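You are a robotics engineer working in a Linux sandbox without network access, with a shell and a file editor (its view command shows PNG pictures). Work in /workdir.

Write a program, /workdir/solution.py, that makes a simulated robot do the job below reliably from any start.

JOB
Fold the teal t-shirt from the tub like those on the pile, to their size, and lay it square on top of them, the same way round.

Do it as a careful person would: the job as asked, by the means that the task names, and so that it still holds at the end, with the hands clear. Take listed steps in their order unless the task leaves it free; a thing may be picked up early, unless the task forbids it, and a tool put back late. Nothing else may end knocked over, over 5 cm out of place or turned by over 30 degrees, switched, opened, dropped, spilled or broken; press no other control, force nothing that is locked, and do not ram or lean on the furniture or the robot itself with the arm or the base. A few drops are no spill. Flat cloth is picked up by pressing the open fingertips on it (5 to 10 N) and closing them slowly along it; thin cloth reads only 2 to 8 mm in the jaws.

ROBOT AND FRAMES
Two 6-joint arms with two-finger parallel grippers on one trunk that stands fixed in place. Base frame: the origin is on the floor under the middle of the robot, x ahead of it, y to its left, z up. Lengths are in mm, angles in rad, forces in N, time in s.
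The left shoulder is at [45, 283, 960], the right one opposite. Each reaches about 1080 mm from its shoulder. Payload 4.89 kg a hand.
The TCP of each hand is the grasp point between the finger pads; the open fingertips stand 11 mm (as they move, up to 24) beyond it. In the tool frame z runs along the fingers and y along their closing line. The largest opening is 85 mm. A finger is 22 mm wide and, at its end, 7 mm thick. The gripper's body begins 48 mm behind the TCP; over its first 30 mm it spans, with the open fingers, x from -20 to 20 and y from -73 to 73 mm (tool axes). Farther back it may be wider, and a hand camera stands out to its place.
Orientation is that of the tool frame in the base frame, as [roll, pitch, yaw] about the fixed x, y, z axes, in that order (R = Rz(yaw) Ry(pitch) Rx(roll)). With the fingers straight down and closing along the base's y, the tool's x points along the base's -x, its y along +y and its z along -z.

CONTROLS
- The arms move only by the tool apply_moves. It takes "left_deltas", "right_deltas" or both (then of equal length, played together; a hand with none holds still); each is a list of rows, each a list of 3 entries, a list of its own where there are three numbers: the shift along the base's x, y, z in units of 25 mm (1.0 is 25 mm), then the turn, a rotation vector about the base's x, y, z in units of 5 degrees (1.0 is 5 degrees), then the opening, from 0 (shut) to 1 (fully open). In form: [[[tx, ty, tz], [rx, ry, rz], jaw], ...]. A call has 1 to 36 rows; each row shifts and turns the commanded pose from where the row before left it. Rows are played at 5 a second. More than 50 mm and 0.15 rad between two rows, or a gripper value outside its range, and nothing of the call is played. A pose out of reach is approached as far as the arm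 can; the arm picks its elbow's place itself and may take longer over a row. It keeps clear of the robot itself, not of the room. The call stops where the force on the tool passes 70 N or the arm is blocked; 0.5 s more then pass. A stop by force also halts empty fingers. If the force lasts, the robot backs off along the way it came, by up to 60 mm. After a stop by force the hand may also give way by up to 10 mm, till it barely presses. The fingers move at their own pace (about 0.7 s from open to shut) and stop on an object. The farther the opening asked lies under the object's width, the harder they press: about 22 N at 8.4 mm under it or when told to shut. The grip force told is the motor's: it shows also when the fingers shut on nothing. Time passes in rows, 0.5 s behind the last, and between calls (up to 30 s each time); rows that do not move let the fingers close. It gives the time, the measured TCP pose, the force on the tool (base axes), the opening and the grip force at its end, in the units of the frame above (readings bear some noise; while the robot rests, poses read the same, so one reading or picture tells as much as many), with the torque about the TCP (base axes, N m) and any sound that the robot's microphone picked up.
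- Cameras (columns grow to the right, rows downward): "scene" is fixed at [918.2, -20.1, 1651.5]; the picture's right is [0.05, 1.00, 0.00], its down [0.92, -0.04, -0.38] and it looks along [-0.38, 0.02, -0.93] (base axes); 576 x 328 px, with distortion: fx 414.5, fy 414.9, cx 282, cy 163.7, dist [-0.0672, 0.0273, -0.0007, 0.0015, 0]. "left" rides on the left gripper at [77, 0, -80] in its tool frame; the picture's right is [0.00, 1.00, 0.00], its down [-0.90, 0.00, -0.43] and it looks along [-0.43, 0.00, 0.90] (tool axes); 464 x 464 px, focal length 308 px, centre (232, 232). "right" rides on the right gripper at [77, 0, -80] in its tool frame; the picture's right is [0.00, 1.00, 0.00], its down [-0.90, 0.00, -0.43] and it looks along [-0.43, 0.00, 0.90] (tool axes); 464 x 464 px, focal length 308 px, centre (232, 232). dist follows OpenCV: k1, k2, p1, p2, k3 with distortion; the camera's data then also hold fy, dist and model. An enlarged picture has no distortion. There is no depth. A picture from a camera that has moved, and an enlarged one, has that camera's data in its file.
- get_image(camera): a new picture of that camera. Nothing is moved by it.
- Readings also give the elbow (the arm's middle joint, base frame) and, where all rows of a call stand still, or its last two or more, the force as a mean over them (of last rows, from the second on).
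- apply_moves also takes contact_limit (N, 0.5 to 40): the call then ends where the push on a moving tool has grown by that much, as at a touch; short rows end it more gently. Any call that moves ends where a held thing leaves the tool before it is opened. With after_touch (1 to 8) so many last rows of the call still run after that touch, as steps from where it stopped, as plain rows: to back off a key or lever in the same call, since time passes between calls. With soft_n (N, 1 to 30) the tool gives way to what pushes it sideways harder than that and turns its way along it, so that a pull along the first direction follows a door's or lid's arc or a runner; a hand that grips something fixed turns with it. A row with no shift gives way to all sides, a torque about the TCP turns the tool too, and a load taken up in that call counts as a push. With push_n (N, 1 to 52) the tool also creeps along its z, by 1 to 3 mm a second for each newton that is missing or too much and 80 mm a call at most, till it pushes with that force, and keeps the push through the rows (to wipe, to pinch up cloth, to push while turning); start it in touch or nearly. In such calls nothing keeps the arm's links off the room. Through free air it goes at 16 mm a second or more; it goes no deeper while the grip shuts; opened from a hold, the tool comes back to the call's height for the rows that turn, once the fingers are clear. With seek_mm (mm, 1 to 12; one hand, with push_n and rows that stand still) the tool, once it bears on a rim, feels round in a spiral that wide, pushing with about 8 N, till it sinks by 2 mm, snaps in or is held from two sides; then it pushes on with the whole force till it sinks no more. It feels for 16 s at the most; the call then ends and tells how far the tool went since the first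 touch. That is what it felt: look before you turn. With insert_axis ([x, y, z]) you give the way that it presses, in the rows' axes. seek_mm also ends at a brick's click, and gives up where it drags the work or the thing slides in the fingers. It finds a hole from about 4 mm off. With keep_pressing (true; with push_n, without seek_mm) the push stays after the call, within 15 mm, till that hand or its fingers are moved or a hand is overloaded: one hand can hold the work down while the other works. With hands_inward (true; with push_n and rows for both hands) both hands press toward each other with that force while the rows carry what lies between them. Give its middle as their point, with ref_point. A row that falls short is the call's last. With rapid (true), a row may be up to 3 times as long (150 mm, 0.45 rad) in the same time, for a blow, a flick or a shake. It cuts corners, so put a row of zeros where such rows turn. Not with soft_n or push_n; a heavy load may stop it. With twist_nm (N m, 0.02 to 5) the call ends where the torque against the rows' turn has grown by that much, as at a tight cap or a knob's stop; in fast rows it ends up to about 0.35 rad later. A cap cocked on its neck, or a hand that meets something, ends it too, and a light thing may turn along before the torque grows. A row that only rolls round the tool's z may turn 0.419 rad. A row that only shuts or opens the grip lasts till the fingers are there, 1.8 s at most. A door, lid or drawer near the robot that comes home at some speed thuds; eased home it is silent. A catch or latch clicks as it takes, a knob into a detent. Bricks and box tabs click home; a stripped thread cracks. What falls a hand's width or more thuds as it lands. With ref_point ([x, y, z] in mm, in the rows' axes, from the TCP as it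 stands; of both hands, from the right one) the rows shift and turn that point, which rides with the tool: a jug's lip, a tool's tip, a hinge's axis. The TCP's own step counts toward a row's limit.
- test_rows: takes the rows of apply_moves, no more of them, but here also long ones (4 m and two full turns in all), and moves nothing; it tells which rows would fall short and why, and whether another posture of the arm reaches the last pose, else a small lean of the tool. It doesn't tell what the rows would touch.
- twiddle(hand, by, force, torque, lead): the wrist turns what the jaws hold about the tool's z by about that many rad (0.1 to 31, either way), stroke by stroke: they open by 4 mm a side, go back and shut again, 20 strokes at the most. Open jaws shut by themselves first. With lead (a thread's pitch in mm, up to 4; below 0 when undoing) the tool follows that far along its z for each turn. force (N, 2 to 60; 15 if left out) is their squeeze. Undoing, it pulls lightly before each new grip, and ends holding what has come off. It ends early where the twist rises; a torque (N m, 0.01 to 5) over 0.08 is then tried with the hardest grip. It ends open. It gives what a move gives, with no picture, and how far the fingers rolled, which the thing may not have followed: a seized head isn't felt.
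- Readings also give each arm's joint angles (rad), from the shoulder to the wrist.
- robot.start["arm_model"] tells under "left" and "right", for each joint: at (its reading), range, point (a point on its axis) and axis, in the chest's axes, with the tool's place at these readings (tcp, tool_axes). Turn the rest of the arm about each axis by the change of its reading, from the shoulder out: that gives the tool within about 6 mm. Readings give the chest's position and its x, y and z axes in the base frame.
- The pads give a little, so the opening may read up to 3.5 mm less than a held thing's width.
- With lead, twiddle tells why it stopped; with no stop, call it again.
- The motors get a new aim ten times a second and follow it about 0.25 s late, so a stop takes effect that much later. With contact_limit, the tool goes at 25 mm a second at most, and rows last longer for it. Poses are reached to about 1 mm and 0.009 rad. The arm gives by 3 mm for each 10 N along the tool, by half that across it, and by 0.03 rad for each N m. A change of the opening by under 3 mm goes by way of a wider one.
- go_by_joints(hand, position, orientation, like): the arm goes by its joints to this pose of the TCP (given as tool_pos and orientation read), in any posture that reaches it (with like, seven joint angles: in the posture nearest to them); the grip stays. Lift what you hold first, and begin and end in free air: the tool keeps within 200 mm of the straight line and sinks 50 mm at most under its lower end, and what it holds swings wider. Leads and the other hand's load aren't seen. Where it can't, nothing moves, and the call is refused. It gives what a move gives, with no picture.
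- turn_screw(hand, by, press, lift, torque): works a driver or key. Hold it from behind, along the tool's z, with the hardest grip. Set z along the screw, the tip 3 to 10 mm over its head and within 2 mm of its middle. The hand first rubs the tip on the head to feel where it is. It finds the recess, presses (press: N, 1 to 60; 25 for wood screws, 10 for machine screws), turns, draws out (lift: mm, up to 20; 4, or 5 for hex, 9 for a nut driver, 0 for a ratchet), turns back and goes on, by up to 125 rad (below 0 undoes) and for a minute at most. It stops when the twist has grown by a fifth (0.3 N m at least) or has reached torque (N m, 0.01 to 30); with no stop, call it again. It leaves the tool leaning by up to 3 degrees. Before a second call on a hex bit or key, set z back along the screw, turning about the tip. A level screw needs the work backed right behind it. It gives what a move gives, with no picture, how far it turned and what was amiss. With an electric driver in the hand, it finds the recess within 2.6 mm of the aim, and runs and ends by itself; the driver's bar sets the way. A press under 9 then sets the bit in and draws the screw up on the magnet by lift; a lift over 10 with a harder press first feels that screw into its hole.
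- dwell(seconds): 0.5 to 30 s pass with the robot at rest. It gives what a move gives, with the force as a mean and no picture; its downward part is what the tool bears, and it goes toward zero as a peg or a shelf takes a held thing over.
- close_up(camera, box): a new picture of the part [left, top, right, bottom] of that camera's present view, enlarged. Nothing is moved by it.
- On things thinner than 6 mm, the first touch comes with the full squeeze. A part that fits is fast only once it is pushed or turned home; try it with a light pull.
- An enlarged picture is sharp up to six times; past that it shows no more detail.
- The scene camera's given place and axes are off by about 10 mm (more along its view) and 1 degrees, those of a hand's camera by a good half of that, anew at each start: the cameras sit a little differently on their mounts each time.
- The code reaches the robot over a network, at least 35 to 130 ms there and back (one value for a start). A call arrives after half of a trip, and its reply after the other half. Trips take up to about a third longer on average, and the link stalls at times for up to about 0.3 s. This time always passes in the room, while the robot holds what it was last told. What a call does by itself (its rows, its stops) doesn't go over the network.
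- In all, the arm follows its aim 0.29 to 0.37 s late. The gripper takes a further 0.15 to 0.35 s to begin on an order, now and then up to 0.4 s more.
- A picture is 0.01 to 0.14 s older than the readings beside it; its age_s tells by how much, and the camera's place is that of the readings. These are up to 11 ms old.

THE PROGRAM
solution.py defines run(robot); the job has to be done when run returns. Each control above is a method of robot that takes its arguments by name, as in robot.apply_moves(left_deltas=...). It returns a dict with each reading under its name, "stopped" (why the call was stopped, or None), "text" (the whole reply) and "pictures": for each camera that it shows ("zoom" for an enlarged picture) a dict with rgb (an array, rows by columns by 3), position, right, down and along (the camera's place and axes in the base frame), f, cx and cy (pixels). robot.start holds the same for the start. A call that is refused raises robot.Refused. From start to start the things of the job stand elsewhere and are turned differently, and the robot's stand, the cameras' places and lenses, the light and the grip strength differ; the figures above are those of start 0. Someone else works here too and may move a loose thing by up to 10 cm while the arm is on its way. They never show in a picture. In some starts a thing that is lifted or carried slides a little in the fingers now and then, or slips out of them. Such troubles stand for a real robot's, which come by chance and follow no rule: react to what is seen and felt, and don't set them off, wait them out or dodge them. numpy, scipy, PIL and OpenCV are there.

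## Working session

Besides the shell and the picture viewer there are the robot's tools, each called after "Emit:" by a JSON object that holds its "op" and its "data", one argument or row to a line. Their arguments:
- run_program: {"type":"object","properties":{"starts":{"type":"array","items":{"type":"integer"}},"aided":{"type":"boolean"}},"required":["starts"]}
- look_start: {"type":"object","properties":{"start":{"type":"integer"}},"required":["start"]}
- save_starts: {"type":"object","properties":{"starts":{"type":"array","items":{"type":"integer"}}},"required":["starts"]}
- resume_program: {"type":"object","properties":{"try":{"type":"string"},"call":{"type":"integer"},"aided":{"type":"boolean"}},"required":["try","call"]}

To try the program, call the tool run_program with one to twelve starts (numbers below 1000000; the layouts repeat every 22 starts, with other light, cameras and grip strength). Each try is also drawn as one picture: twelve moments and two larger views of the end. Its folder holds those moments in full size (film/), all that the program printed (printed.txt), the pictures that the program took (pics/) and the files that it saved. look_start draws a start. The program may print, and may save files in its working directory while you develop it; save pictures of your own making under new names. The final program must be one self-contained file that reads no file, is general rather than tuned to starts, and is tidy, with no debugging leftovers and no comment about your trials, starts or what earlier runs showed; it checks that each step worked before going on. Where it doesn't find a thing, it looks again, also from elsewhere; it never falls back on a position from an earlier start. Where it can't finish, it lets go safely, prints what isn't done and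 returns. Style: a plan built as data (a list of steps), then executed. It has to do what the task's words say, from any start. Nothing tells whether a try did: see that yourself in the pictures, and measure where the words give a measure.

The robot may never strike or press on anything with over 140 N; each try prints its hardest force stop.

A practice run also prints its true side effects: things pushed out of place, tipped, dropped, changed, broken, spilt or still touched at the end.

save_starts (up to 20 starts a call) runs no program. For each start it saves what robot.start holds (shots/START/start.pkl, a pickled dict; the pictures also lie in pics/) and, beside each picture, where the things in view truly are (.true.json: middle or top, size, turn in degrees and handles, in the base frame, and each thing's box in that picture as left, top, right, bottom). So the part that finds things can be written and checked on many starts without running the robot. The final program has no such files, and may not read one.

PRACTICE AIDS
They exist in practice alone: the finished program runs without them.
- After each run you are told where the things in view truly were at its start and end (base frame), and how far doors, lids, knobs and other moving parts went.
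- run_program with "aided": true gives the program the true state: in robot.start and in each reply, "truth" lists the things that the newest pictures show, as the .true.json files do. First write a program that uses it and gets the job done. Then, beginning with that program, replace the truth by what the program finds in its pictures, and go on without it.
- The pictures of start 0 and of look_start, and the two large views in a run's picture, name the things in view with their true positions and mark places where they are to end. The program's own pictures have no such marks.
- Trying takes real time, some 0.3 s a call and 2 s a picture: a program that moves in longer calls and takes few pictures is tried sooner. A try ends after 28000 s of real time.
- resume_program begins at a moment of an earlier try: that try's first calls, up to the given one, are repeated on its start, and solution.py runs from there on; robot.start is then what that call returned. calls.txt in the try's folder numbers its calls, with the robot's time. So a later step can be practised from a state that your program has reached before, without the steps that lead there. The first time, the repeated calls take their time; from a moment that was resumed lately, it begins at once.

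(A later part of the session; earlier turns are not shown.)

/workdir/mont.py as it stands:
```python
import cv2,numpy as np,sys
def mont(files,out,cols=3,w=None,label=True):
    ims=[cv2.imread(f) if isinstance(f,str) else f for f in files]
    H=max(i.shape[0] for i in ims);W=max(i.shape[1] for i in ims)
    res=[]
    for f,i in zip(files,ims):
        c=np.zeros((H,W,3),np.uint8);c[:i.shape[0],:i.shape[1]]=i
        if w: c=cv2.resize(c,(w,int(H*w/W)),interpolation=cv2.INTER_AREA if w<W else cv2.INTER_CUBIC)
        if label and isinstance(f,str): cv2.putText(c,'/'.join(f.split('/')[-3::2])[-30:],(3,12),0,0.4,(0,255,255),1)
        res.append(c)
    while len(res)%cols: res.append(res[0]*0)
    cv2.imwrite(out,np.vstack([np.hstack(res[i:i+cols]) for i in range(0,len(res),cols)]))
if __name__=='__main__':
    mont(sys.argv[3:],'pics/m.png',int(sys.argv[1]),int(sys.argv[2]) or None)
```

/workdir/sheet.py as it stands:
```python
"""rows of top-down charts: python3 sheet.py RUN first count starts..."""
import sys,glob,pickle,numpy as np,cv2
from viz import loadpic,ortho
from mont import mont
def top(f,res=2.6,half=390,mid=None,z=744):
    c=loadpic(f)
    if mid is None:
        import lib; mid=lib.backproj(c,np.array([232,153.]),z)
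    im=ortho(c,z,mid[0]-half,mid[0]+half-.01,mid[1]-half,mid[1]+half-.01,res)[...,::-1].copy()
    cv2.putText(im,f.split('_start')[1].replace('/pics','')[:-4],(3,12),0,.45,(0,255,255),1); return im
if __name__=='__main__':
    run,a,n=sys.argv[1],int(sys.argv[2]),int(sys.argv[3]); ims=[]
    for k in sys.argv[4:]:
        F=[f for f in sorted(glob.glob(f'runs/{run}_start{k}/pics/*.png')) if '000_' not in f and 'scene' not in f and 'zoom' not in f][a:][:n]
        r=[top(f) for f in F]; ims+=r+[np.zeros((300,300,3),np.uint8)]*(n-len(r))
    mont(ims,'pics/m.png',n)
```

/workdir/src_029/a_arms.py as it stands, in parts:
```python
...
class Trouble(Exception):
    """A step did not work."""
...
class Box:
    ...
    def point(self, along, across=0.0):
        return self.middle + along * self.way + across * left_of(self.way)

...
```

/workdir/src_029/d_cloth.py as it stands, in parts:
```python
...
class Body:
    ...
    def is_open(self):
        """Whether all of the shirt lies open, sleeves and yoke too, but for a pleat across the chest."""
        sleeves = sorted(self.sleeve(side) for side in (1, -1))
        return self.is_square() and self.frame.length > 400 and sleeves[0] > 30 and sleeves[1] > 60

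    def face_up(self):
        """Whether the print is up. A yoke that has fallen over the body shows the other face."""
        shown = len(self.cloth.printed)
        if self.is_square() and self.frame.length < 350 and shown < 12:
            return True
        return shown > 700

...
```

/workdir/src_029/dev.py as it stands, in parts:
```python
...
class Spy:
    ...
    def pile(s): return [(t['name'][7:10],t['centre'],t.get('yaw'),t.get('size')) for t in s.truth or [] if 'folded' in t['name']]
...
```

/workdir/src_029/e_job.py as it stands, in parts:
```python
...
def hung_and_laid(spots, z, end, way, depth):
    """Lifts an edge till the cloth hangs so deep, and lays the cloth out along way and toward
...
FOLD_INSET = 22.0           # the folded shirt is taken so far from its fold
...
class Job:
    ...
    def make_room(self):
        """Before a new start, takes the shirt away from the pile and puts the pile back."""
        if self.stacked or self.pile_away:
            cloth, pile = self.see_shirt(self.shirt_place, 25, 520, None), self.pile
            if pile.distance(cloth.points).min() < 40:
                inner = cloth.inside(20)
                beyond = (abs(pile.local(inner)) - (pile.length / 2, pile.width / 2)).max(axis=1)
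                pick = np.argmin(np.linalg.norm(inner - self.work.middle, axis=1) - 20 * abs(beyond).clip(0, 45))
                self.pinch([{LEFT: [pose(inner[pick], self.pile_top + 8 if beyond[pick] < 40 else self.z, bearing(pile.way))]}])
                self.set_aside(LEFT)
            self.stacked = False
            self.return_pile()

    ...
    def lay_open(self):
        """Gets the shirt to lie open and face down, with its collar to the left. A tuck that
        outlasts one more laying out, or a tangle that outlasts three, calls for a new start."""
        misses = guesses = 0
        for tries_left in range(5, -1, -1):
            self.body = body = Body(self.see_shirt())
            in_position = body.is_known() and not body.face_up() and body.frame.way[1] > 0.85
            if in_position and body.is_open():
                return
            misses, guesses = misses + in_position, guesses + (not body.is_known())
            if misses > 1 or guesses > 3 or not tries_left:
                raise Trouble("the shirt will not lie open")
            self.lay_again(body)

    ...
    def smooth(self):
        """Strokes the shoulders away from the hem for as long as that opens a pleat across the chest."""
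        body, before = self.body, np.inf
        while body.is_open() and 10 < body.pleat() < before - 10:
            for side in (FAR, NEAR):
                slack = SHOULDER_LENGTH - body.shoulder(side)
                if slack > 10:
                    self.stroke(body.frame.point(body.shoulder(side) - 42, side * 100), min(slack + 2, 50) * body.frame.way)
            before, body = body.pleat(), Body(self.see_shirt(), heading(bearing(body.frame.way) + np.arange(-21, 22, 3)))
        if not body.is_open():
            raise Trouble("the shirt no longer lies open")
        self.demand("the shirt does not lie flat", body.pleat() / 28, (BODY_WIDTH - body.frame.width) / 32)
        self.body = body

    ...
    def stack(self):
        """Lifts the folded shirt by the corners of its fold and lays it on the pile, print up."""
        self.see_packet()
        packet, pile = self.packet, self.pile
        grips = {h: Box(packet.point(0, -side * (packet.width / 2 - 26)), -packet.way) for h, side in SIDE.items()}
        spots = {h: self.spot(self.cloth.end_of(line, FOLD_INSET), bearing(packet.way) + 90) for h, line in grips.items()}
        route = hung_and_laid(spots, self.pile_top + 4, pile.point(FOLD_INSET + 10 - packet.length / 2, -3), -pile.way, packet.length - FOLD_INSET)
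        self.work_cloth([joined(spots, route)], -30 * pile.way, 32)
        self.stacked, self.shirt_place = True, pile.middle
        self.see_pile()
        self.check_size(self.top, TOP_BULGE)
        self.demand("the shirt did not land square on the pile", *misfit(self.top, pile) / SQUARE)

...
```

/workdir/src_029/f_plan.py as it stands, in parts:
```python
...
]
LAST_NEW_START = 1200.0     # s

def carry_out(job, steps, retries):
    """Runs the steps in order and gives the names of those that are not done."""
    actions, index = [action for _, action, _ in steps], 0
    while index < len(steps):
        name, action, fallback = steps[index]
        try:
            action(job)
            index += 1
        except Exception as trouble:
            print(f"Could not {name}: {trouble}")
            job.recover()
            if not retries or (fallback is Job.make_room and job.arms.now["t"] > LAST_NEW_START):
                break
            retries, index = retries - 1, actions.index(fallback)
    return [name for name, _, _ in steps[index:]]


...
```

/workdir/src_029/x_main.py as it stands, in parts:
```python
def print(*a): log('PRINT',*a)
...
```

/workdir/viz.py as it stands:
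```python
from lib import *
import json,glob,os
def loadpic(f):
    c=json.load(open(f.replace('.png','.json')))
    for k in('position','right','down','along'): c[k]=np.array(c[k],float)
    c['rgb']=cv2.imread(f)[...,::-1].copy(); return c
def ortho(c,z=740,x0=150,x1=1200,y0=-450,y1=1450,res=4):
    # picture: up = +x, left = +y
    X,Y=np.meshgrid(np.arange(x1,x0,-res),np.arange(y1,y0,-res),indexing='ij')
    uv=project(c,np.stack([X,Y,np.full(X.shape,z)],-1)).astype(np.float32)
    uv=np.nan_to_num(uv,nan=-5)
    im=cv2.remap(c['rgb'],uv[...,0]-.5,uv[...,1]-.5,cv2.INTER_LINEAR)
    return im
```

View /workdir/pics/m.png

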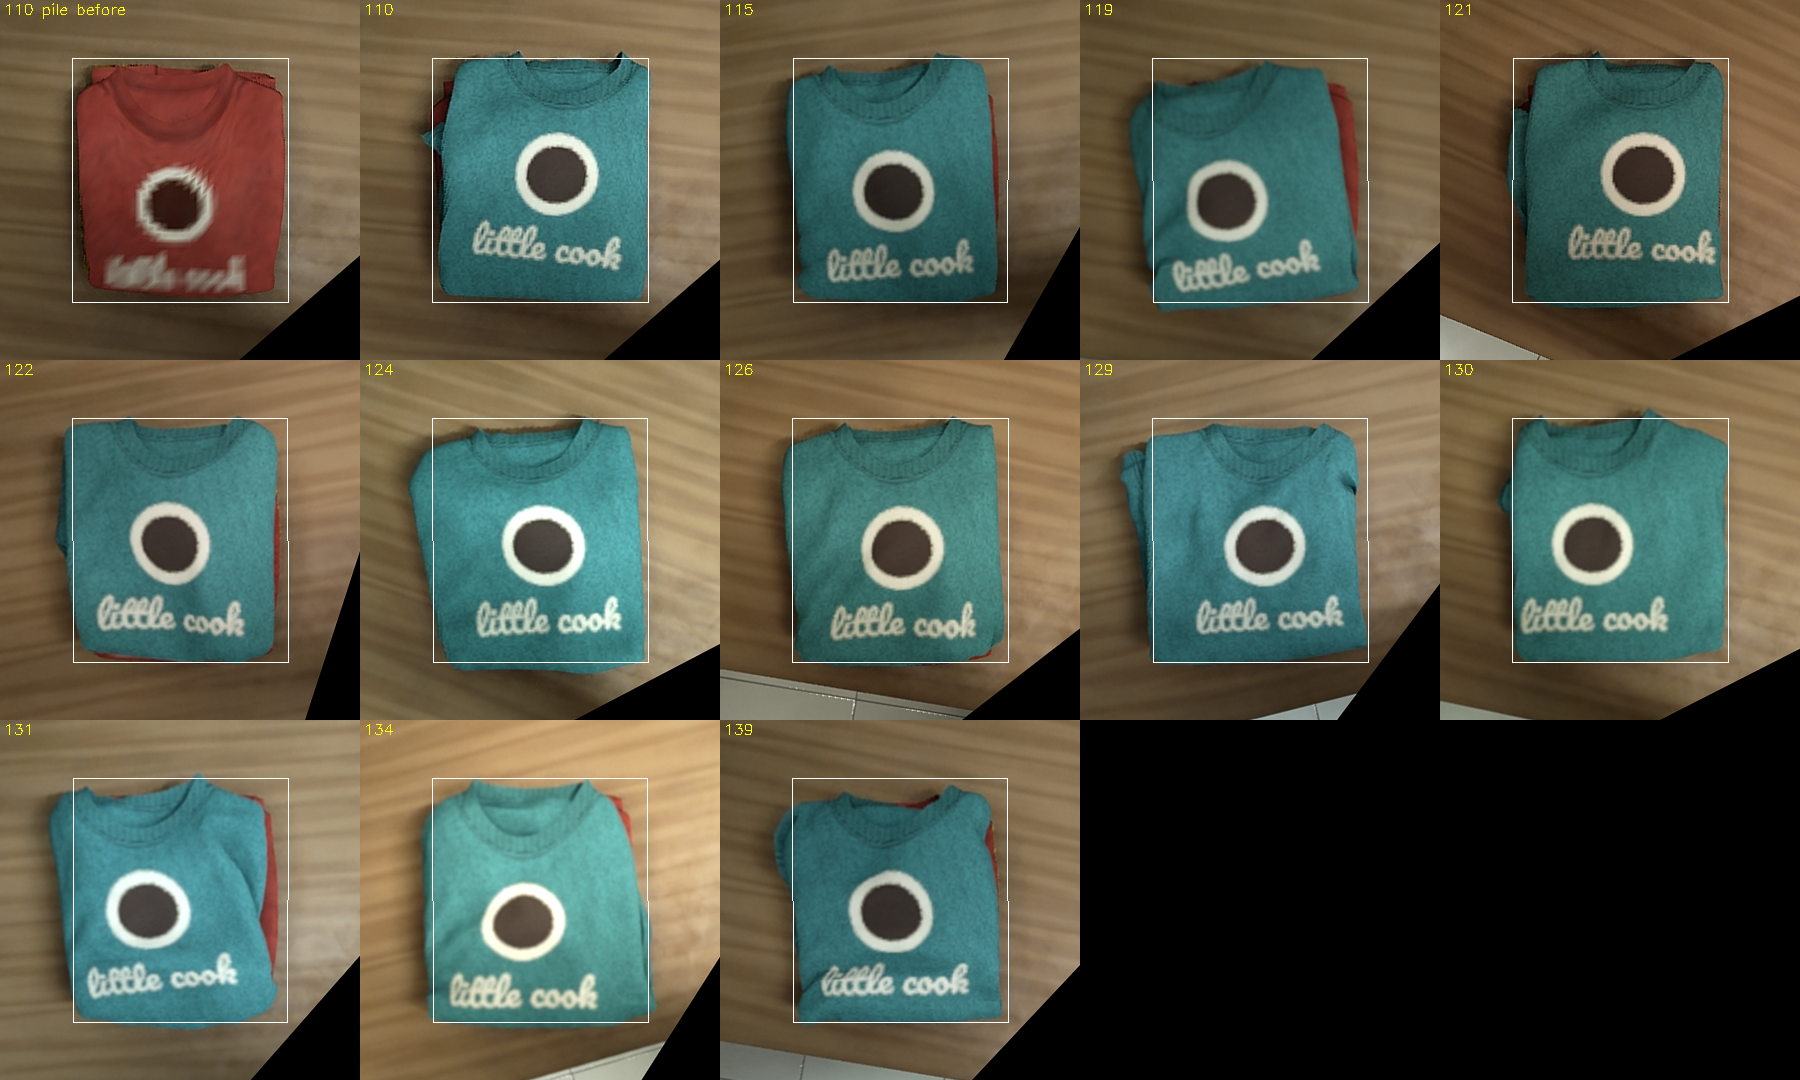

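```bash
cd /workdir; SOL=sol_029.py python3 replay.py 029 129 130 134; awk '{d=$2-p; p=$2; printf "%s:%s(%.1f) ", $1, ($4=="get_image"?"PIC":"mv"), d}' runs/029_start134/calls.txt | cut -c700-2200; echo; ls runs/029_start134/pics | grep png | tr '\n' ' '; python3 sheet.py 029 12 18 129 130; python3 - <<'E'
import cv2,numpy as np
im=cv2.imread('/workdir/pics/m.png'); out=[]
for r in range(2):
    t=[im[r*300:(r+1)*300,i*300:(i+1)*300] for i in range(18)]
    out+=[np.hstack(t[i*9:(i+1)*9]) for i in range(2)]
cv2.imwrite('/workdir/pics/m.png',cv2.resize(np.vstack(out),None,fx=.74,fy=.74,interpolation=cv2.INTER_AREA))
E
```

```text
== 129
   072 fill 1.00 way -3 375x348 A 137 blunt [7, 9] stray [1, 1] slv [100, 86] print 0 sh [363, 362]
   084 fill 1.00 way 96 443x347 A 156 blunt [8, 12] stray [1, 2] slv [89, 91] print 0 sh [434, 388]
   098 fill 1.01 way 99 465x342 A 159 blunt [9, 3] stray [1, 1] slv [93, 91] print 0 sh [457, 403]
   106 fill 1.01 way 102 459x341 A 156 blunt [8, 5] stray [1, 1] slv [94, 56] print 0 sh [447, 407]
   175 fill 1.00 way 93 435x320 A 147 blunt [5, 4] stray [48, 2] slv [122, 10] print 643 sh [407, 423]
   185 fill 0.99 way 174 401x346 A 110 blunt [4, 29] stray [3, 21] slv [-23, 10] print 384 sh [318, 397]
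   228 fill 1.01 way 0 384x340 A 129 blunt [12, 7] stray [1, 4] slv [20, 96] print 0 sh [384, 366]
   238 fill 1.00 way 96 434x345 A 150 blunt [5, 13] stray [1, 2] slv [85, 80] print 1 sh [396, 408]
   250 fill 1.01 way 96 472x339 A 163 blunt [6, 8] stray [1, 1] slv [74, 90] print 0 sh [450, 447]
   274 PACKET 230x197 extent [247. 209.] out 13
   284 PACKET 230x197 extent [247. 209.] out 13
== 130
   089 fill 0.97 way -108 371x331 A 124 blunt [21, 8] stray [2, 5] slv [109, 77] print 1394 sh [349, 349]
   101 fill 1.00 way -3 356x344 A 129 blunt [6, 15] stray [1, 1] slv [92, 106] print 7 sh [354, 347]
   112 fill 0.96 way 90 432x340 A 149 blunt [42, 28] stray [1, 3] slv [104, 56] print 0 sh [410, 410]
   123 fill 0.95 way 90 448x332 A 157 blunt [53, 12] stray [7, 1] slv [118, 80] print 0 sh [430, 420]
   167 fill 1.00 way -3 392x348 A 142 blunt [12, 9] stray [3, 1] slv [49, 99] print 795 sh [387, 371]
   178 fill 1.00 way 87 477x338 A 160 blunt [2, 5] stray [1, 1] slv [77, 41] print 0 sh [441, 463]
   185 fill 1.00 way 87 480x339 A 161 blunt [10, 7] stray [1, 1] slv [74, 41] print 0 sh [450, 464]
   193 fill 0.91 way -72 482x315 A 121 blunt [47, 6] stray [22, 22] slv [-58, 82] print 0 sh [254, 447]
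   209 PACKET 227x194 extent [239. 212.] out 11
   220 PACKET 228x194 extent [239. 212.] out 10
== 134
   089 fill 1.01 way 90 376x324 A 124 blunt [2, 12] stray [2, 2] slv [96, 40] print 1453 sh [370, 366]
   101 fill 1.00 way 87 429x312 A 143 blunt [14, 10] stray [4, 1] slv [133, 28] print 0 sh [408, 404]
   115 fill 1.00 way 93 462x325 A 156 blunt [4, 6] stray [2, 2] slv [116, 30] print 0 sh [460, 430]
   123 fill 0.99 way 96 467x333 A 158 blunt [9, 6] stray [2, 2] slv [106, 35] print 0 sh [447, 443]
   149 PACKET 228x208 extent [238. 227.] out 13
   160 PACKET 229x209 extent [240. 227.] out 12
 64:mv(2.9) 65:mv(4.1) 66:mv(2.5) 67:mv(2.3) 68:PIC(0.1) 69:mv(2.4) 70:mv(1.3) 71:mv(8.7) 72:mv(4.3) 73:mv(3.6) 74:mv(4.4) 75:mv(2.4) 76:mv(2.3) 77:PIC(0.1) 78:mv(2.4) 79:mv(1.3) 80:mv(1.7) 81:mv(2.1) 82:mv(1.5) 83:mv(1.7) 84:mv(1.3) 85:mv(1.7) 86:mv(1.9) 87:mv(1.5) 88:mv(2.3) 89:PIC(0.1) 90:mv(2.3) 91:mv(1.4) 92:mv(1.6) 93:mv(1.7) 94:mv(1.5) 95:mv(2.3) 96:PIC(0.1) 97:mv(2.9) 98:mv(1.3) 99:mv(8.6) 100:mv(3.4) 101:mv(3.1) 102:mv(2.1) 103:PIC(0.1) 104:mv(2.5) 105:mv(1.3) 106:mv(3.5) 107:mv(2.1) 108:mv(3.5) 109:mv(3.5) 110:mv(2.3) 111:PIC(0.0) 112:mv(2.7) 113:mv(1.3) 114:mv(4.3) 115:mv(4.9) 116:mv(2.7) 117:mv(3.0) 118:PIC(0.0) 119:mv(2.5) 120:PIC(0.1) 121:mv(1.7) 122:mv(4.2) 123:mv(3.8) 124:mv(1.9) 125:mv(2.3) 126:PIC(0.0) 127:mv(2.6) 128:PIC(0.1) 129:mv(3.6) 130:mv(1.3) 131:mv(3.3) 132:mv(7.0) 133:mv(2.9) 134:mv(2.9) 135:PIC(0.1) 136:mv(1.1) 137:PIC(0.1) 138:mv(2.5) 139:mv(4.2) 140:mv(3.9) 141:mv(1.9) 142:mv(1.7) 143:PIC(0.0) 144:mv(2.5) 145:PIC(0.1) 146:mv(2.3) 147:mv(2.9) 148:mv(2.1) 149:mv(4.5) 150:mv(2.9) 151:mv(1.7) 152:PIC(0.1) 153:mv(2.1) 

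000_left.png 000_right.png 000_scene.png 003_left.png 006_left.png 008_left.png 010_left.png 013_left.png 015_left.png 018_left.png 020_right.png 023_right.png 029_left.png 039_left.png 041_left.png 052_left.png 063_right.png 075_left.png 078_left.png 089_left.png 101_left.png 115_left.png 123_left.png 131_left.png 141_left.png 149_left.png 151_left.png 158_left.png 160_left.png 168_left.png 170_left.png 177_left.png 179_left.png 187_left.png 
```

View /workdir/pics/m.png

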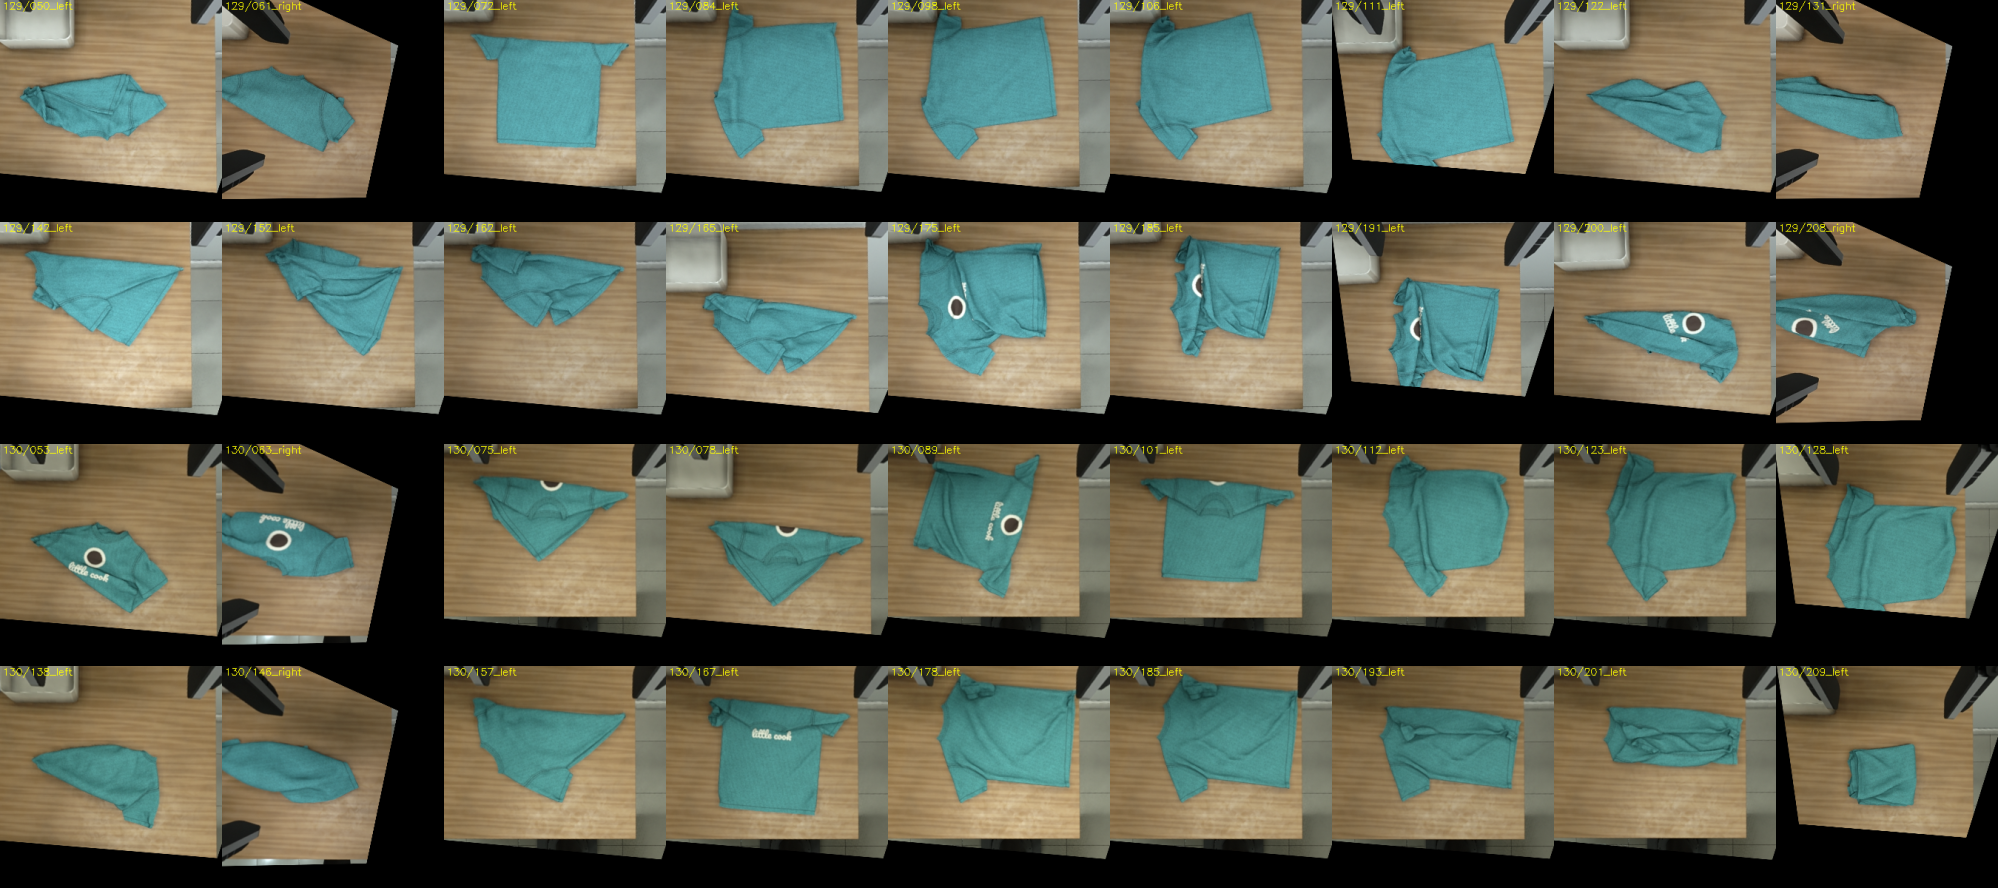

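```bash
cd /workdir; python3 - <<'E'
def sub(path,old,new):
    s=open(path).read(); assert s.count(old)==1,(path,old,s.count(old)); open(path,'w').write(s.replace(old,new))
d='src/d_cloth.py'; e='src/e_job.py'; f='src/f_plan.py'
sub(d,'''        """Whether the print is up. A yoke that has fallen over the body shows the other face."""''',
'''        """Whether the print is up. A yoke that has fallen over the body shows the other face,
        and a pleat may hide most of the print."""''')
sub(d,'return shown > 700','return shown > (300 if self.fill > 0.96 and self.frame.length > 400 else 700)')
sub(e,'''        if not body.is_open():
            raise Trouble("the shirt no longer lies open")''','''        if not body.is_open() or body.face_up():
            raise Trouble("the shirt does not lie open and face down")''')
sub(e,'packet.length / 2, -3)','packet.length / 2, -5)')
sub(e,'"""Before a new start, takes','"""Before folding anew, takes')
sub(e,'calls for a new start."""','has to be shaken out."""')
sub(f,'LAST_NEW_START = 1200.0     # s','LAST_REFOLD = 1200.0        # s after which the folding is not begun anew')
sub(f,'> LAST_NEW_START','> LAST_REFOLD')
sub(e,'''        route = hung_and_laid(spots, self.pile_top + 4, pile.point(FOLD_INSET + 10 - packet.length / 2, -5), -pile.way, packet.length - FOLD_INSET)
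''','''        end = pile.point(FOLD_INSET + 10 - packet.length / 2, -5)
        route = hung_and_laid(spots, self.pile_top + 4, end, -pile.way, packet.length - FOLD_INSET)
''')
E
./mk.sh a_arms.py b_sight.py c_table.py d_cloth.py e_job.py f_plan.py dev.py x_main.py; python3 dry.py 0 7 9 19 2>&1 | grep PRINT; ./mk.sh a_arms.py b_sight.py c_table.py d_cloth.py e_job.py f_plan.py; diff solution.py sol_029.py; grep -n -i -E 'start|trial|debug|open\(|print\(|truth|log\(' solution.py | cut -c1-140
```

```text
0 PRINT The shirt lies folded on the pile.
7 PRINT The shirt lies folded on the pile.
9 PRINT The shirt lies folded on the pile.
19 PRINT The shirt lies folded on the pile.
651,652c651
<         """Whether the print is up. A yoke that has fallen over the body shows the other face,
<         and a pleat may hide most of the print."""
---
>         """Whether the print is up. A yoke that has fallen over the body shows the other face."""
656c655
<         return shown > (300 if self.fill > 0.96 and self.frame.length > 400 else 700)
---
>         return shown > 700
1079c1078
<         """Before folding anew, takes the shirt away from the pile and puts the pile back."""
---
>         """Before a new start, takes the shirt away from the pile and puts the pile back."""
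1132c1131
<         outlasts one more laying out, or a tangle that outlasts three, has to be shaken out."""
---
>         outlasts one more laying out, or a tangle that outlasts three, calls for a new start."""
1163,1164c1162,1163
<         if not body.is_open() or body.face_up():
<             raise Trouble("the shirt does not lie open and face down")
---
>         if not body.is_open():
>             raise Trouble("the shirt no longer lies open")
1241,1242c1240
<         end = pile.point(FOLD_INSET + 10 - packet.length / 2, -5)
<         route = hung_and_laid(spots, self.pile_top + 4, end, -pile.way, packet.length - FOLD_INSET)
---
>         route = hung_and_laid(spots, self.pile_top + 4, pile.point(FOLD_INSET + 10 - packet.length / 2, -3), -pile.way, packet.length - FOLD_INSET)
1285c1283
< LAST_REFOLD = 1200.0        # s after which the folding is not begun anew
---
> LAST_NEW_START = 1200.0     # s
1299c1297
<             if not retries or (fallback is Job.make_room and job.arms.now["t"] > LAST_REFOLD):
---
>             if not retries or (fallback is Job.make_room and job.arms.now["t"] > LAST_NEW_START):
138:    """Speeds for n rows that start softly and end more softly still."""
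147:        self.now = robot.start
189:            trials = best + np.concatenate([0 * nudges, spread * nudges], axis=-1)
191:                first = trials[:, :, 0]
194:            change = trials - wishes
196:            strain = self.strain(trials)
199:            best = np.take_along_axis(trials, pick[..., None, None], axis=0)[0]
236:        the way. release opens hands that far before they start, and keeps it for the first leg."""
337:    def meet(trial, pairs):
338:        places, axes = map(np.array, zip(*[v.placed(trial if v.mount is mount else v.mount) for v in views]))
357:    level = np.log(np.asarray(rgb, np.float32) + 3)
600:    """The shirt, found by its square lower end. frame starts at the hem and runs to the collar;
645:    def is_open(self):
685:    start = end - (depth + 20) * way
686:    return carried(spots, [(middle, 0, z + 0.7 * depth, (0, 0)), ((middle + start) / 2, turn / 2, z + depth + 35, (0, 0)),
687:                           (start, turn, z + depth + 25, (0, 0)), (end - (depth / 2 + 25) * way, turn, z + depth / 2 + 10, -15 * way),
980:        """Pinches the cloth at the start of the handiest route and gives the rest of that route."""
1014:        start = np.array([max(self.table.low[0] + 230, 500), self.table.low[1] + 100])
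1015:        end = start + (110, 530)
1016:        yaw = wrist_yaw(LEFT, end, bearing(end - start), 180)
1017:        self.go({LEFT: [raised(self.arms.at(LEFT), 200), pose(start, z + 530, yaw),
1018:                        pose(start + 0.95 * (end - start), z + 50, yaw), pose(end, z + 14, yaw)]})
1019:        return start, end
1036:        start = hold(first, depth + 25, 0, lead)
1041:            lift[h][0][3:] = (spots[h] + start[h])[3:] / 2
1042:        self.go({h: [raised(spots[h], 150), lift[h][0], start[h]] for h in HANDS})
1094:        start, end = self.trail()
1096:        self.pinch_tips({LEFT: self.see_shirt((start + end) / 2).end_toward(start - end)})
1097:        start, end = self.trail()
1098:        near, z = end + unit(start - end) * 440, self.table.z + 4
1099:        self.cloth = Cloth(self.look(near, z, 430, bearing(end - start), RIGHT), near, z)
1100:        self.pinch_tips({RIGHT: self.cloth.end_toward(start - end)})
1130:    def lay_open(self):
1137:            if in_position and body.is_open():
1157:        while body.is_open() and 10 < body.pleat() < before - 10:
1163:        if not body.is_open() or body.face_up():
1216:            start = strip.local(spot[:2])[0]
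1217:            drawn = pose(strip.point(start - pull, grip), self.z + 30, spot[3], 20 * way)
1218:            paths.append([spot, drawn] + turned_over(drawn, way, crease - start, self.z, 26))
1297:            print(f"Could not {name}: {trouble}")
1310:    print("Not done: " + "; ".join(undone) if undone else "The shirt lies folded on the pile.")
```

```bash
cd /workdir; sed -i 's/\btrials\b/nudged/g' src/a_arms.py; sed -i 's/\btrial\b/guess/g' src/b_sight.py; ./mk.sh a_arms.py b_sight.py c_table.py d_cloth.py e_job.py f_plan.py dev.py x_main.py; python3 dry.py 0 19 2>&1 | grep PRINT; ./mk.sh a_arms.py b_sight.py c_table.py d_cloth.py e_job.py f_plan.py; python3 -c "import solution"; cp -r src src_030; cp solution.py sol_030.py; python3 -c "
import random; random.seed(5)
print([22*random.randrange(50,45000)+k for k in (1,3,4,6,8,10,13,15,17,18,19,20)])"
```

```text
0 PRINT The shirt lies folded on the pile.
19 PRINT The shirt lies folded on the pile.
[899185, 369383, 518016, 941188, 765300, 42910, 672443, 360177, 936799, 75874, 227257, 164338]
```

Emit:
{"op": "run_program", "data": {
  "starts": [899185,369383,518016,941188,765300,42910,672443,360177,936799,75874,227257,164338],
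  "aided": false
}}

```text
start 899185: the program ran to its end; ended at 368 s after 154 calls; force stops 0; side effects: none; picture: runs/030_start899185/film.png
truly, at the start (base frame, mm): teal t-shirt middle [772.0, 20.0, 777.0], its own corners (two of the hem, then the upper outer ends) [[745.0, -59.0, 742.0], [747.0, 29.0, 741.0], [875.0, 20.0, 741.0], [687.0, -20.0, 742.0]], the middle of its top edge [855.0, 87.0, 742.0], 16% lying open; washing tub middle [442.0, 89.0, 775.0], turned 10.0 degrees
truly, at the end (base frame, mm): teal t-shirt middle [469.0, 826.0, 797.0], its own corners (two of the hem, then the upper outer ends) [[530.0, 936.0, 792.0], [557.0, 826.0, 783.0], [490.0, 845.0, 793.0], [513.0, 811.0, 816.0]], the middle of its top edge [583.0, 889.0, 783.0], 28% lying open
The shirt lies folded on the pile.

start 369383: the program ran to its end; ended at 534 s after 201 calls; force stops 1, the hardest at 70 N; side effects: none; picture: runs/030_start369383/film.png
truly, at the start (base frame, mm): teal t-shirt middle [660.0, -15.0, 777.0], its own corners (two of the hem, then the upper outer ends) [[635.0, -94.0, 741.0], [635.0, -6.0, 741.0], [763.0, -12.0, 741.0], [575.0, -56.0, 742.0]], the middle of its top edge [741.0, 54.0, 742.0], 16% lying open; washing tub middle [415.0, 16.0, 775.0], turned 7.0 degrees
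truly, at the end (base frame, mm): teal t-shirt middle [446.0, 771.0, 796.0], its own corners (two of the hem, then the upper outer ends) [[509.0, 872.0, 788.0], [542.0, 729.0, 787.0], [477.0, 771.0, 786.0], [494.0, 758.0, 798.0]], the middle of its top edge [563.0, 830.0, 774.0], 29% lying open
Could not lay the shirt out face down: the right hand lost the cloth
The shirt lies folded on the pile.

start 518016: the program ran to its end; ended at 330 s after 134 calls; force stops 0; side effects: none; picture: runs/030_start518016/film.png
truly, at the start (base frame, mm): teal t-shirt middle [729.0, 123.0, 777.0], its own corners (two of the hem, then the upper outer ends) [[740.0, 41.0, 742.0], [703.0, 121.0, 741.0], [821.0, 170.0, 741.0], [670.0, 50.0, 742.0]], the middle of its top edge [773.0, 221.0, 742.0], 16% lying open; washing tub middle [439.0, 174.0, 775.0], turned -2.0 degrees
truly, at the end (base frame, mm): 
The shirt lies folded on the pile.

start 941188: the program ran to its end; ended at 315 s after 134 calls; force stops 0; side effects: none; picture: runs/030_start941188/film.png
truly, at the start (base frame, mm): teal t-shirt middle [704.0, 50.0, 777.0], its own corners (two of the hem, then the upper outer ends) [[682.0, -30.0, 742.0], [679.0, 58.0, 741.0], [806.0, 57.0, 741.0], [621.0, 5.0, 742.0]], the middle of its top edge [782.0, 122.0, 742.0], 16% lying open; washing tub middle [405.0, 116.0, 775.0], turned 19.0 degrees
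truly, at the end (base frame, mm): 
The shirt lies folded on the pile.

start 765300: the program ran to its end; ended at 324 s after 134 calls; force stops 0; side effects: none; picture: runs/030_start765300/film.png
truly, at the start (base frame, mm): teal t-shirt middle [702.0, 300.0, 777.0], its own corners (two of the hem, then the upper outer ends) [[685.0, 219.0, 742.0], [677.0, 307.0, 741.0], [805.0, 313.0, 741.0], [622.0, 252.0, 742.0]], the middle of its top edge [777.0, 376.0, 743.0], 16% lying open; washing tub middle [412.0, 339.0, 775.0], turned -22.0 degrees
truly, at the end (base frame, mm): 
The shirt lies folded on the pile.

start 42910: the program ran to its end; ended at 332 s after 134 calls; force stops 0; side effects: none; picture: runs/030_start42910/film.png
truly, at the start (base frame, mm): teal t-shirt middle [796.0, 97.0, 777.0], its own corners (two of the hem, then the upper outer ends) [[812.0, 16.0, 742.0], [770.0, 93.0, 741.0], [884.0, 150.0, 741.0], [742.0, 20.0, 742.0]], the middle of its top edge [834.0, 197.0, 743.0], 16% lying open; washing tub middle [418.0, 186.0, 775.0], turned -17.0 degrees
truly, at the end (base frame, mm): teal t-shirt middle [474.0, 934.0, 797.0], its own corners (two of the hem, then the upper outer ends) [[545.0, 1031.0, 783.0], [565.0, 925.0, 785.0], [521.0, 908.0, 809.0], [467.0, 991.0, 800.0]], the middle of its top edge [606.0, 947.0, 775.0], 28% lying open
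The shirt lies folded on the pile.

start 672443: the program ran to its end; ended at 391 s after 177 calls; force stops 0; side effects: none; picture: runs/030_start672443/film.png
truly, at the start (base frame, mm): teal t-shirt middle [796.0, 66.0, 777.0], its own corners (two of the hem, then the upper outer ends) [[783.0, -16.0, 741.0], [770.0, 71.0, 741.0], [897.0, 84.0, 741.0], [719.0, 13.0, 742.0]], the middle of its top edge [866.0, 146.0, 742.0], 16% lying open; washing tub middle [574.0, 138.0, 775.0], turned 30.0 degrees
truly, at the end (base frame, mm): teal t-shirt middle [564.0, 845.0, 798.0], its own corners (two of the hem, then the upper outer ends) [[660.0, 917.0, 784.0], [670.0, 818.0, 785.0], [561.0, 859.0, 795.0], [595.0, 842.0, 810.0]], the middle of its top edge [672.0, 903.0, 787.0], 27% lying open
Could not feel the table: the table was not felt where it was seen
The shirt lies folded on the pile.

start 360177: the program ran to its end; ended at 330 s after 134 calls; force stops 0; side effects: none; picture: runs/030_start360177/film.png
truly, at the start (base frame, mm): teal t-shirt middle [783.0, 72.0, 777.0], its own corners (two of the hem, then the upper outer ends) [[775.0, -11.0, 741.0], [757.0, 75.0, 741.0], [883.0, 96.0, 741.0], [709.0, 13.0, 742.0]], the middle of its top edge [848.0, 156.0, 743.0], 16% lying open; washing tub middle [408.0, 139.0, 775.0], turned 2.0 degrees
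truly, at the end (base frame, mm): 
The shirt lies folded on the pile.

start 936799: the program ran to its end; ended at 904 s after 345 calls; force stops 0; side effects: none; picture: runs/030_start936799/film.png
truly, at the start (base frame, mm): teal t-shirt middle [744.0, 40.0, 777.0], its own corners (two of the hem, then the upper outer ends) [[719.0, -39.0, 742.0], [719.0, 49.0, 741.0], [847.0, 43.0, 741.0], [659.0, -1.0, 742.0]], the middle of its top edge [825.0, 109.0, 742.0], 16% lying open; washing tub middle [464.0, 128.0, 775.0], turned 15.0 degrees
truly, at the end (base frame, mm): teal t-shirt middle [414.0, 806.0, 799.0], its own corners (two of the hem, then the upper outer ends) [[523.0, 828.0, 783.0], [476.0, 745.0, 789.0], [417.0, 796.0, 801.0], [476.0, 816.0, 813.0]], the middle of its top edge [533.0, 759.0, 783.0], 27% lying open
Could not lay the shirt out face down: the shirt will not lie open
Could not lay the shirt out face down: the shirt will not lie open
Could not lay the shirt out face down: the shirt will not lie open
The shirt lies folded on the pile.

start 75874: the program ran to its end; ended at 332 s after 134 calls; force stops 0; side effects: none; picture: runs/030_start75874/film.png
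truly, at the start (base frame, mm): teal t-shirt middle [778.0, 31.0, 777.0], its own corners (two of the hem, then the upper outer ends) [[783.0, -52.0, 741.0], [752.0, 30.0, 741.0], [873.0, 70.0, 741.0], [714.0, -37.0, 742.0]], the middle of its top edge [830.0, 124.0, 742.0], 16% lying open; washing tub middle [427.0, 89.0, 775.0], turned 19.0 degrees
truly, at the end (base frame, mm): 
The shirt lies folded on the pile.

start 227257: the program ran to its end; ended at 913 s after 331 calls; force stops 0; side effects: none; picture: runs/030_start227257/film.png
truly, at the start (base frame, mm): teal t-shirt middle [737.0, -187.0, 777.0], its own corners (two of the hem, then the upper outer ends) [[734.0, -270.0, 741.0], [711.0, -186.0, 741.0], [835.0, -156.0, 741.0], [667.0, -250.0, 742.0]], the middle of its top edge [796.0, -99.0, 742.0], 16% lying open; washing tub middle [375.0, -73.0, 775.0], turned -36.0 degrees
truly, at the end (base frame, mm): 
Could not lay the shirt out face down: the shirt will not lie open
Could not lay the shirt on the pile: the folded shirt has not the pile's size and shape
The shirt lies folded on the pile.

start 164338: the program ran to its end; ended at 580 s after 232 calls; force stops 0; side effects: none; picture: runs/030_start164338/film.png
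truly, at the start (base frame, mm): teal t-shirt middle [784.0, -93.0, 777.0], its own corners (two of the hem, then the upper outer ends) [[779.0, -176.0, 741.0], [757.0, -91.0, 741.0], [882.0, -64.0, 741.0], [712.0, -154.0, 742.0]], the middle of its top edge [845.0, -6.0, 742.0], 16% lying open; washing tub middle [423.0, 6.0, 775.0], turned -19.0 degrees
truly, at the end (base frame, mm): 
Could not fold the shirt in half: the folded shirt has not the pile's size and shape
The shirt lies folded on the pile.
```

```bash
cd /workdir; cmp solution.py sol_030.py && echo same; cat judge.py; python3 judge.py 030 899185 369383 518016 941188 765300 42910 672443 360177 936799 75874 227257 164338
```

```text
same
"""end states of unaided tries: python3 judge.py RUN starts..."""
import sys,glob,cv2,numpy as np,importlib.util
from viz import loadpic; from mont import mont
sp=importlib.util.spec_from_file_location('s','sol_028.py'); S=importlib.util.module_from_spec(sp); sp.loader.exec_module(S)
run=sys.argv[1]; ims=[]
def pics(k): return [f for f in sorted(glob.glob(f'runs/{run}_start{k}/pics/*.png')) if '000_' not in f and 'scene' not in f and 'zoom' not in f]
def aim(v,z):
    p,a=v.placed(v.mount); r=a@np.array([0,(153-232)/308,1]); return (p+r*(z-p[2])/r[2])[:2]
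def draw(v,B,z,boxes,text):
    g=np.arange(-180,180,1.0); xy=B.middle+(-g)[:,None,None]*B.way+(-g)[None,:,None]*S.left_of(B.way)
    px=v.pixels(np.dstack([xy,np.full(xy.shape[:2],z)])).astype(np.float32); im=cv2.remap(v.rgb,px,None,cv2.INTER_CUBIC)[...,::-1].copy()
    for b,col in boxes:
        q=B.local([b.point(s*b.length/2,t*b.width/2) for s,t in((1,1),(1,-1),(-1,-1),(-1,1))]); cv2.polylines(im,[np.round(180-q[:,::-1]).astype(np.int32)],True,col,1)
    cv2.putText(im,text,(3,14),0,.5,(0,255,255),1); return im
for k in sys.argv[2:]:
    F=pics(k); mount=np.zeros(6); V=[S.View(loadpic(f),mount) for f in F]
    pts=S.calibrate(V[:7],mount); T=S.Table(V[:5],pts); near=T.places['pile']
    pz=np.median(pts[(np.linalg.norm(pts[:,:2]-near,axis=1)<90)&(pts[:,2]>T.z+5),2])
    home=S.find_pile(V[6],near,pz)
    at=[i for i,v in enumerate(V) if i>8 and 'left' in F[i] and np.linalg.norm(aim(v,pz)-home.middle)<70]
    first,last=at[0],at[-1]; home=S.find_pile(V[first],home.middle,pz)
    c=S.Cloth(V[last],home.middle,pz+12); top=S.box_round(c.outline,home.way); pile=c.pile_under(top,home)
    ext=np.ptp(top.local(c.outline),axis=0); mr=sorted(cv2.minAreaRect(c.outline.astype(np.float32))[1])[::-1]
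    red=c.chart.area(c.red&(pile.distance(c.chart.xy)<40))
    print(k,f"pile {home.length:.0f}x{home.width:.0f} top {top.length:.0f}x{top.width:.0f} extent {ext[0]:.0f}x{ext[1]:.0f} minrect {mr[0]:.0f}x{mr[1]:.0f} fill {c.area/mr[0]/mr[1]:.2f} out {top.distance(c.outline).max():.0f} on pile {np.round(pile.local(top.middle))} from home {np.round(home.local(top.middle))} turn {S.nearest_turn(S.bearing(top.way)-S.bearing(home.way),0):.1f} print {np.round(top.local(c.printed.mean(axis=0)))} red {red/100:.0f}cm2")
    true=S.Box(home.middle,home.way,244,215)
    if len(sys.argv)<6 or k==sys.argv[2]: ims.append(draw(V[first],home,pz,[(true,(255,255,255))],k+' pile before'))
    ims.append(draw(V[last],home,pz+12,[(true,(255,255,255))],k))
mont(ims,'pics/m.png',5)
899185 pile 229x201 top 233x213 extent 246x220 minrect 245x220 fill 0.93 out 8 on pile [-0. -0.] from home [-11.   5.] turn 3.7 print [-38.  -8.] red 0cm2
369383 pile 230x204 top 240x217 extent 251x224 minrect 251x223 fill 0.93 out 9 on pile [0. 0.] from home [-8.  9.] turn 4.5 print [-32.   4.] red 0cm2
518016 pile 230x203 top 234x208 extent 255x218 minrect 260x213 fill 0.88 out 11 on pile [8. 8.] from home [-8. 14.] turn 6.5 print [-37.   1.] red 7cm2
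941188 pile 229x204 top 237x208 extent 253x218 minrect 254x216 fill 0.90 out 12 on pile [ 0. -0.] from home [-6.  2.] turn 0.8 print [-32.   5.] red 0cm2
765300 pile 227x201 top 228x200 extent 242x207 minrect 240x208 fill 0.91 out 12 on pile [-1.  1.] from home [ 0. 10.] turn 0.9 print [-40.  10.] red 1cm2
42910 pile 230x204 top 240x205 extent 251x218 minrect 251x217 fill 0.91 out 8 on pile [0. 0.] from home [-4.  6.] turn 1.5 print [-28. -10.] red 0cm2
672443 pile 222x198 top 220x214 extent 236x230 minrect 234x231 fill 0.86 out 13 on pile [2. 0.] from home [-8. 14.] turn 2.6 print [-50.  15.] red 1cm2
360177 pile 228x203 top 233x201 extent 242x213 minrect 241x214 fill 0.92 out 8 on pile [-0. -0.] from home [-7.  4.] turn 2.9 print [-33. -16.] red 0cm2
936799 pile 228x205 top 232x214 extent 251x229 minrect 255x222 fill 0.88 out 15 on pile [0. 0.] from home [-7.  7.] turn 4.1 print [-38.  -8.] red 0cm2
75874 pile 230x205 top 235x198 extent 245x205 minrect 245x204 fill 0.93 out 8 on pile [ 0. -0.] from home [-10.   3.] turn 1.5 print [-34. -14.] red 1cm2
227257 pile 228x204 top 221x216 extent 242x224 minrect 242x223 fill 0.89 out 12 on pile [ 0. 10.] from home [-8. 19.] turn 6.5 print [-53.  12.] red 7cm2
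164338 pile 229x204 top 238x213 extent 255x222 minrect 255x221 fill 0.90 out 10 on pile [-0.  0.] from home [-6.  3.] turn 1.6 print [-39.   4.] red 0cm2
```

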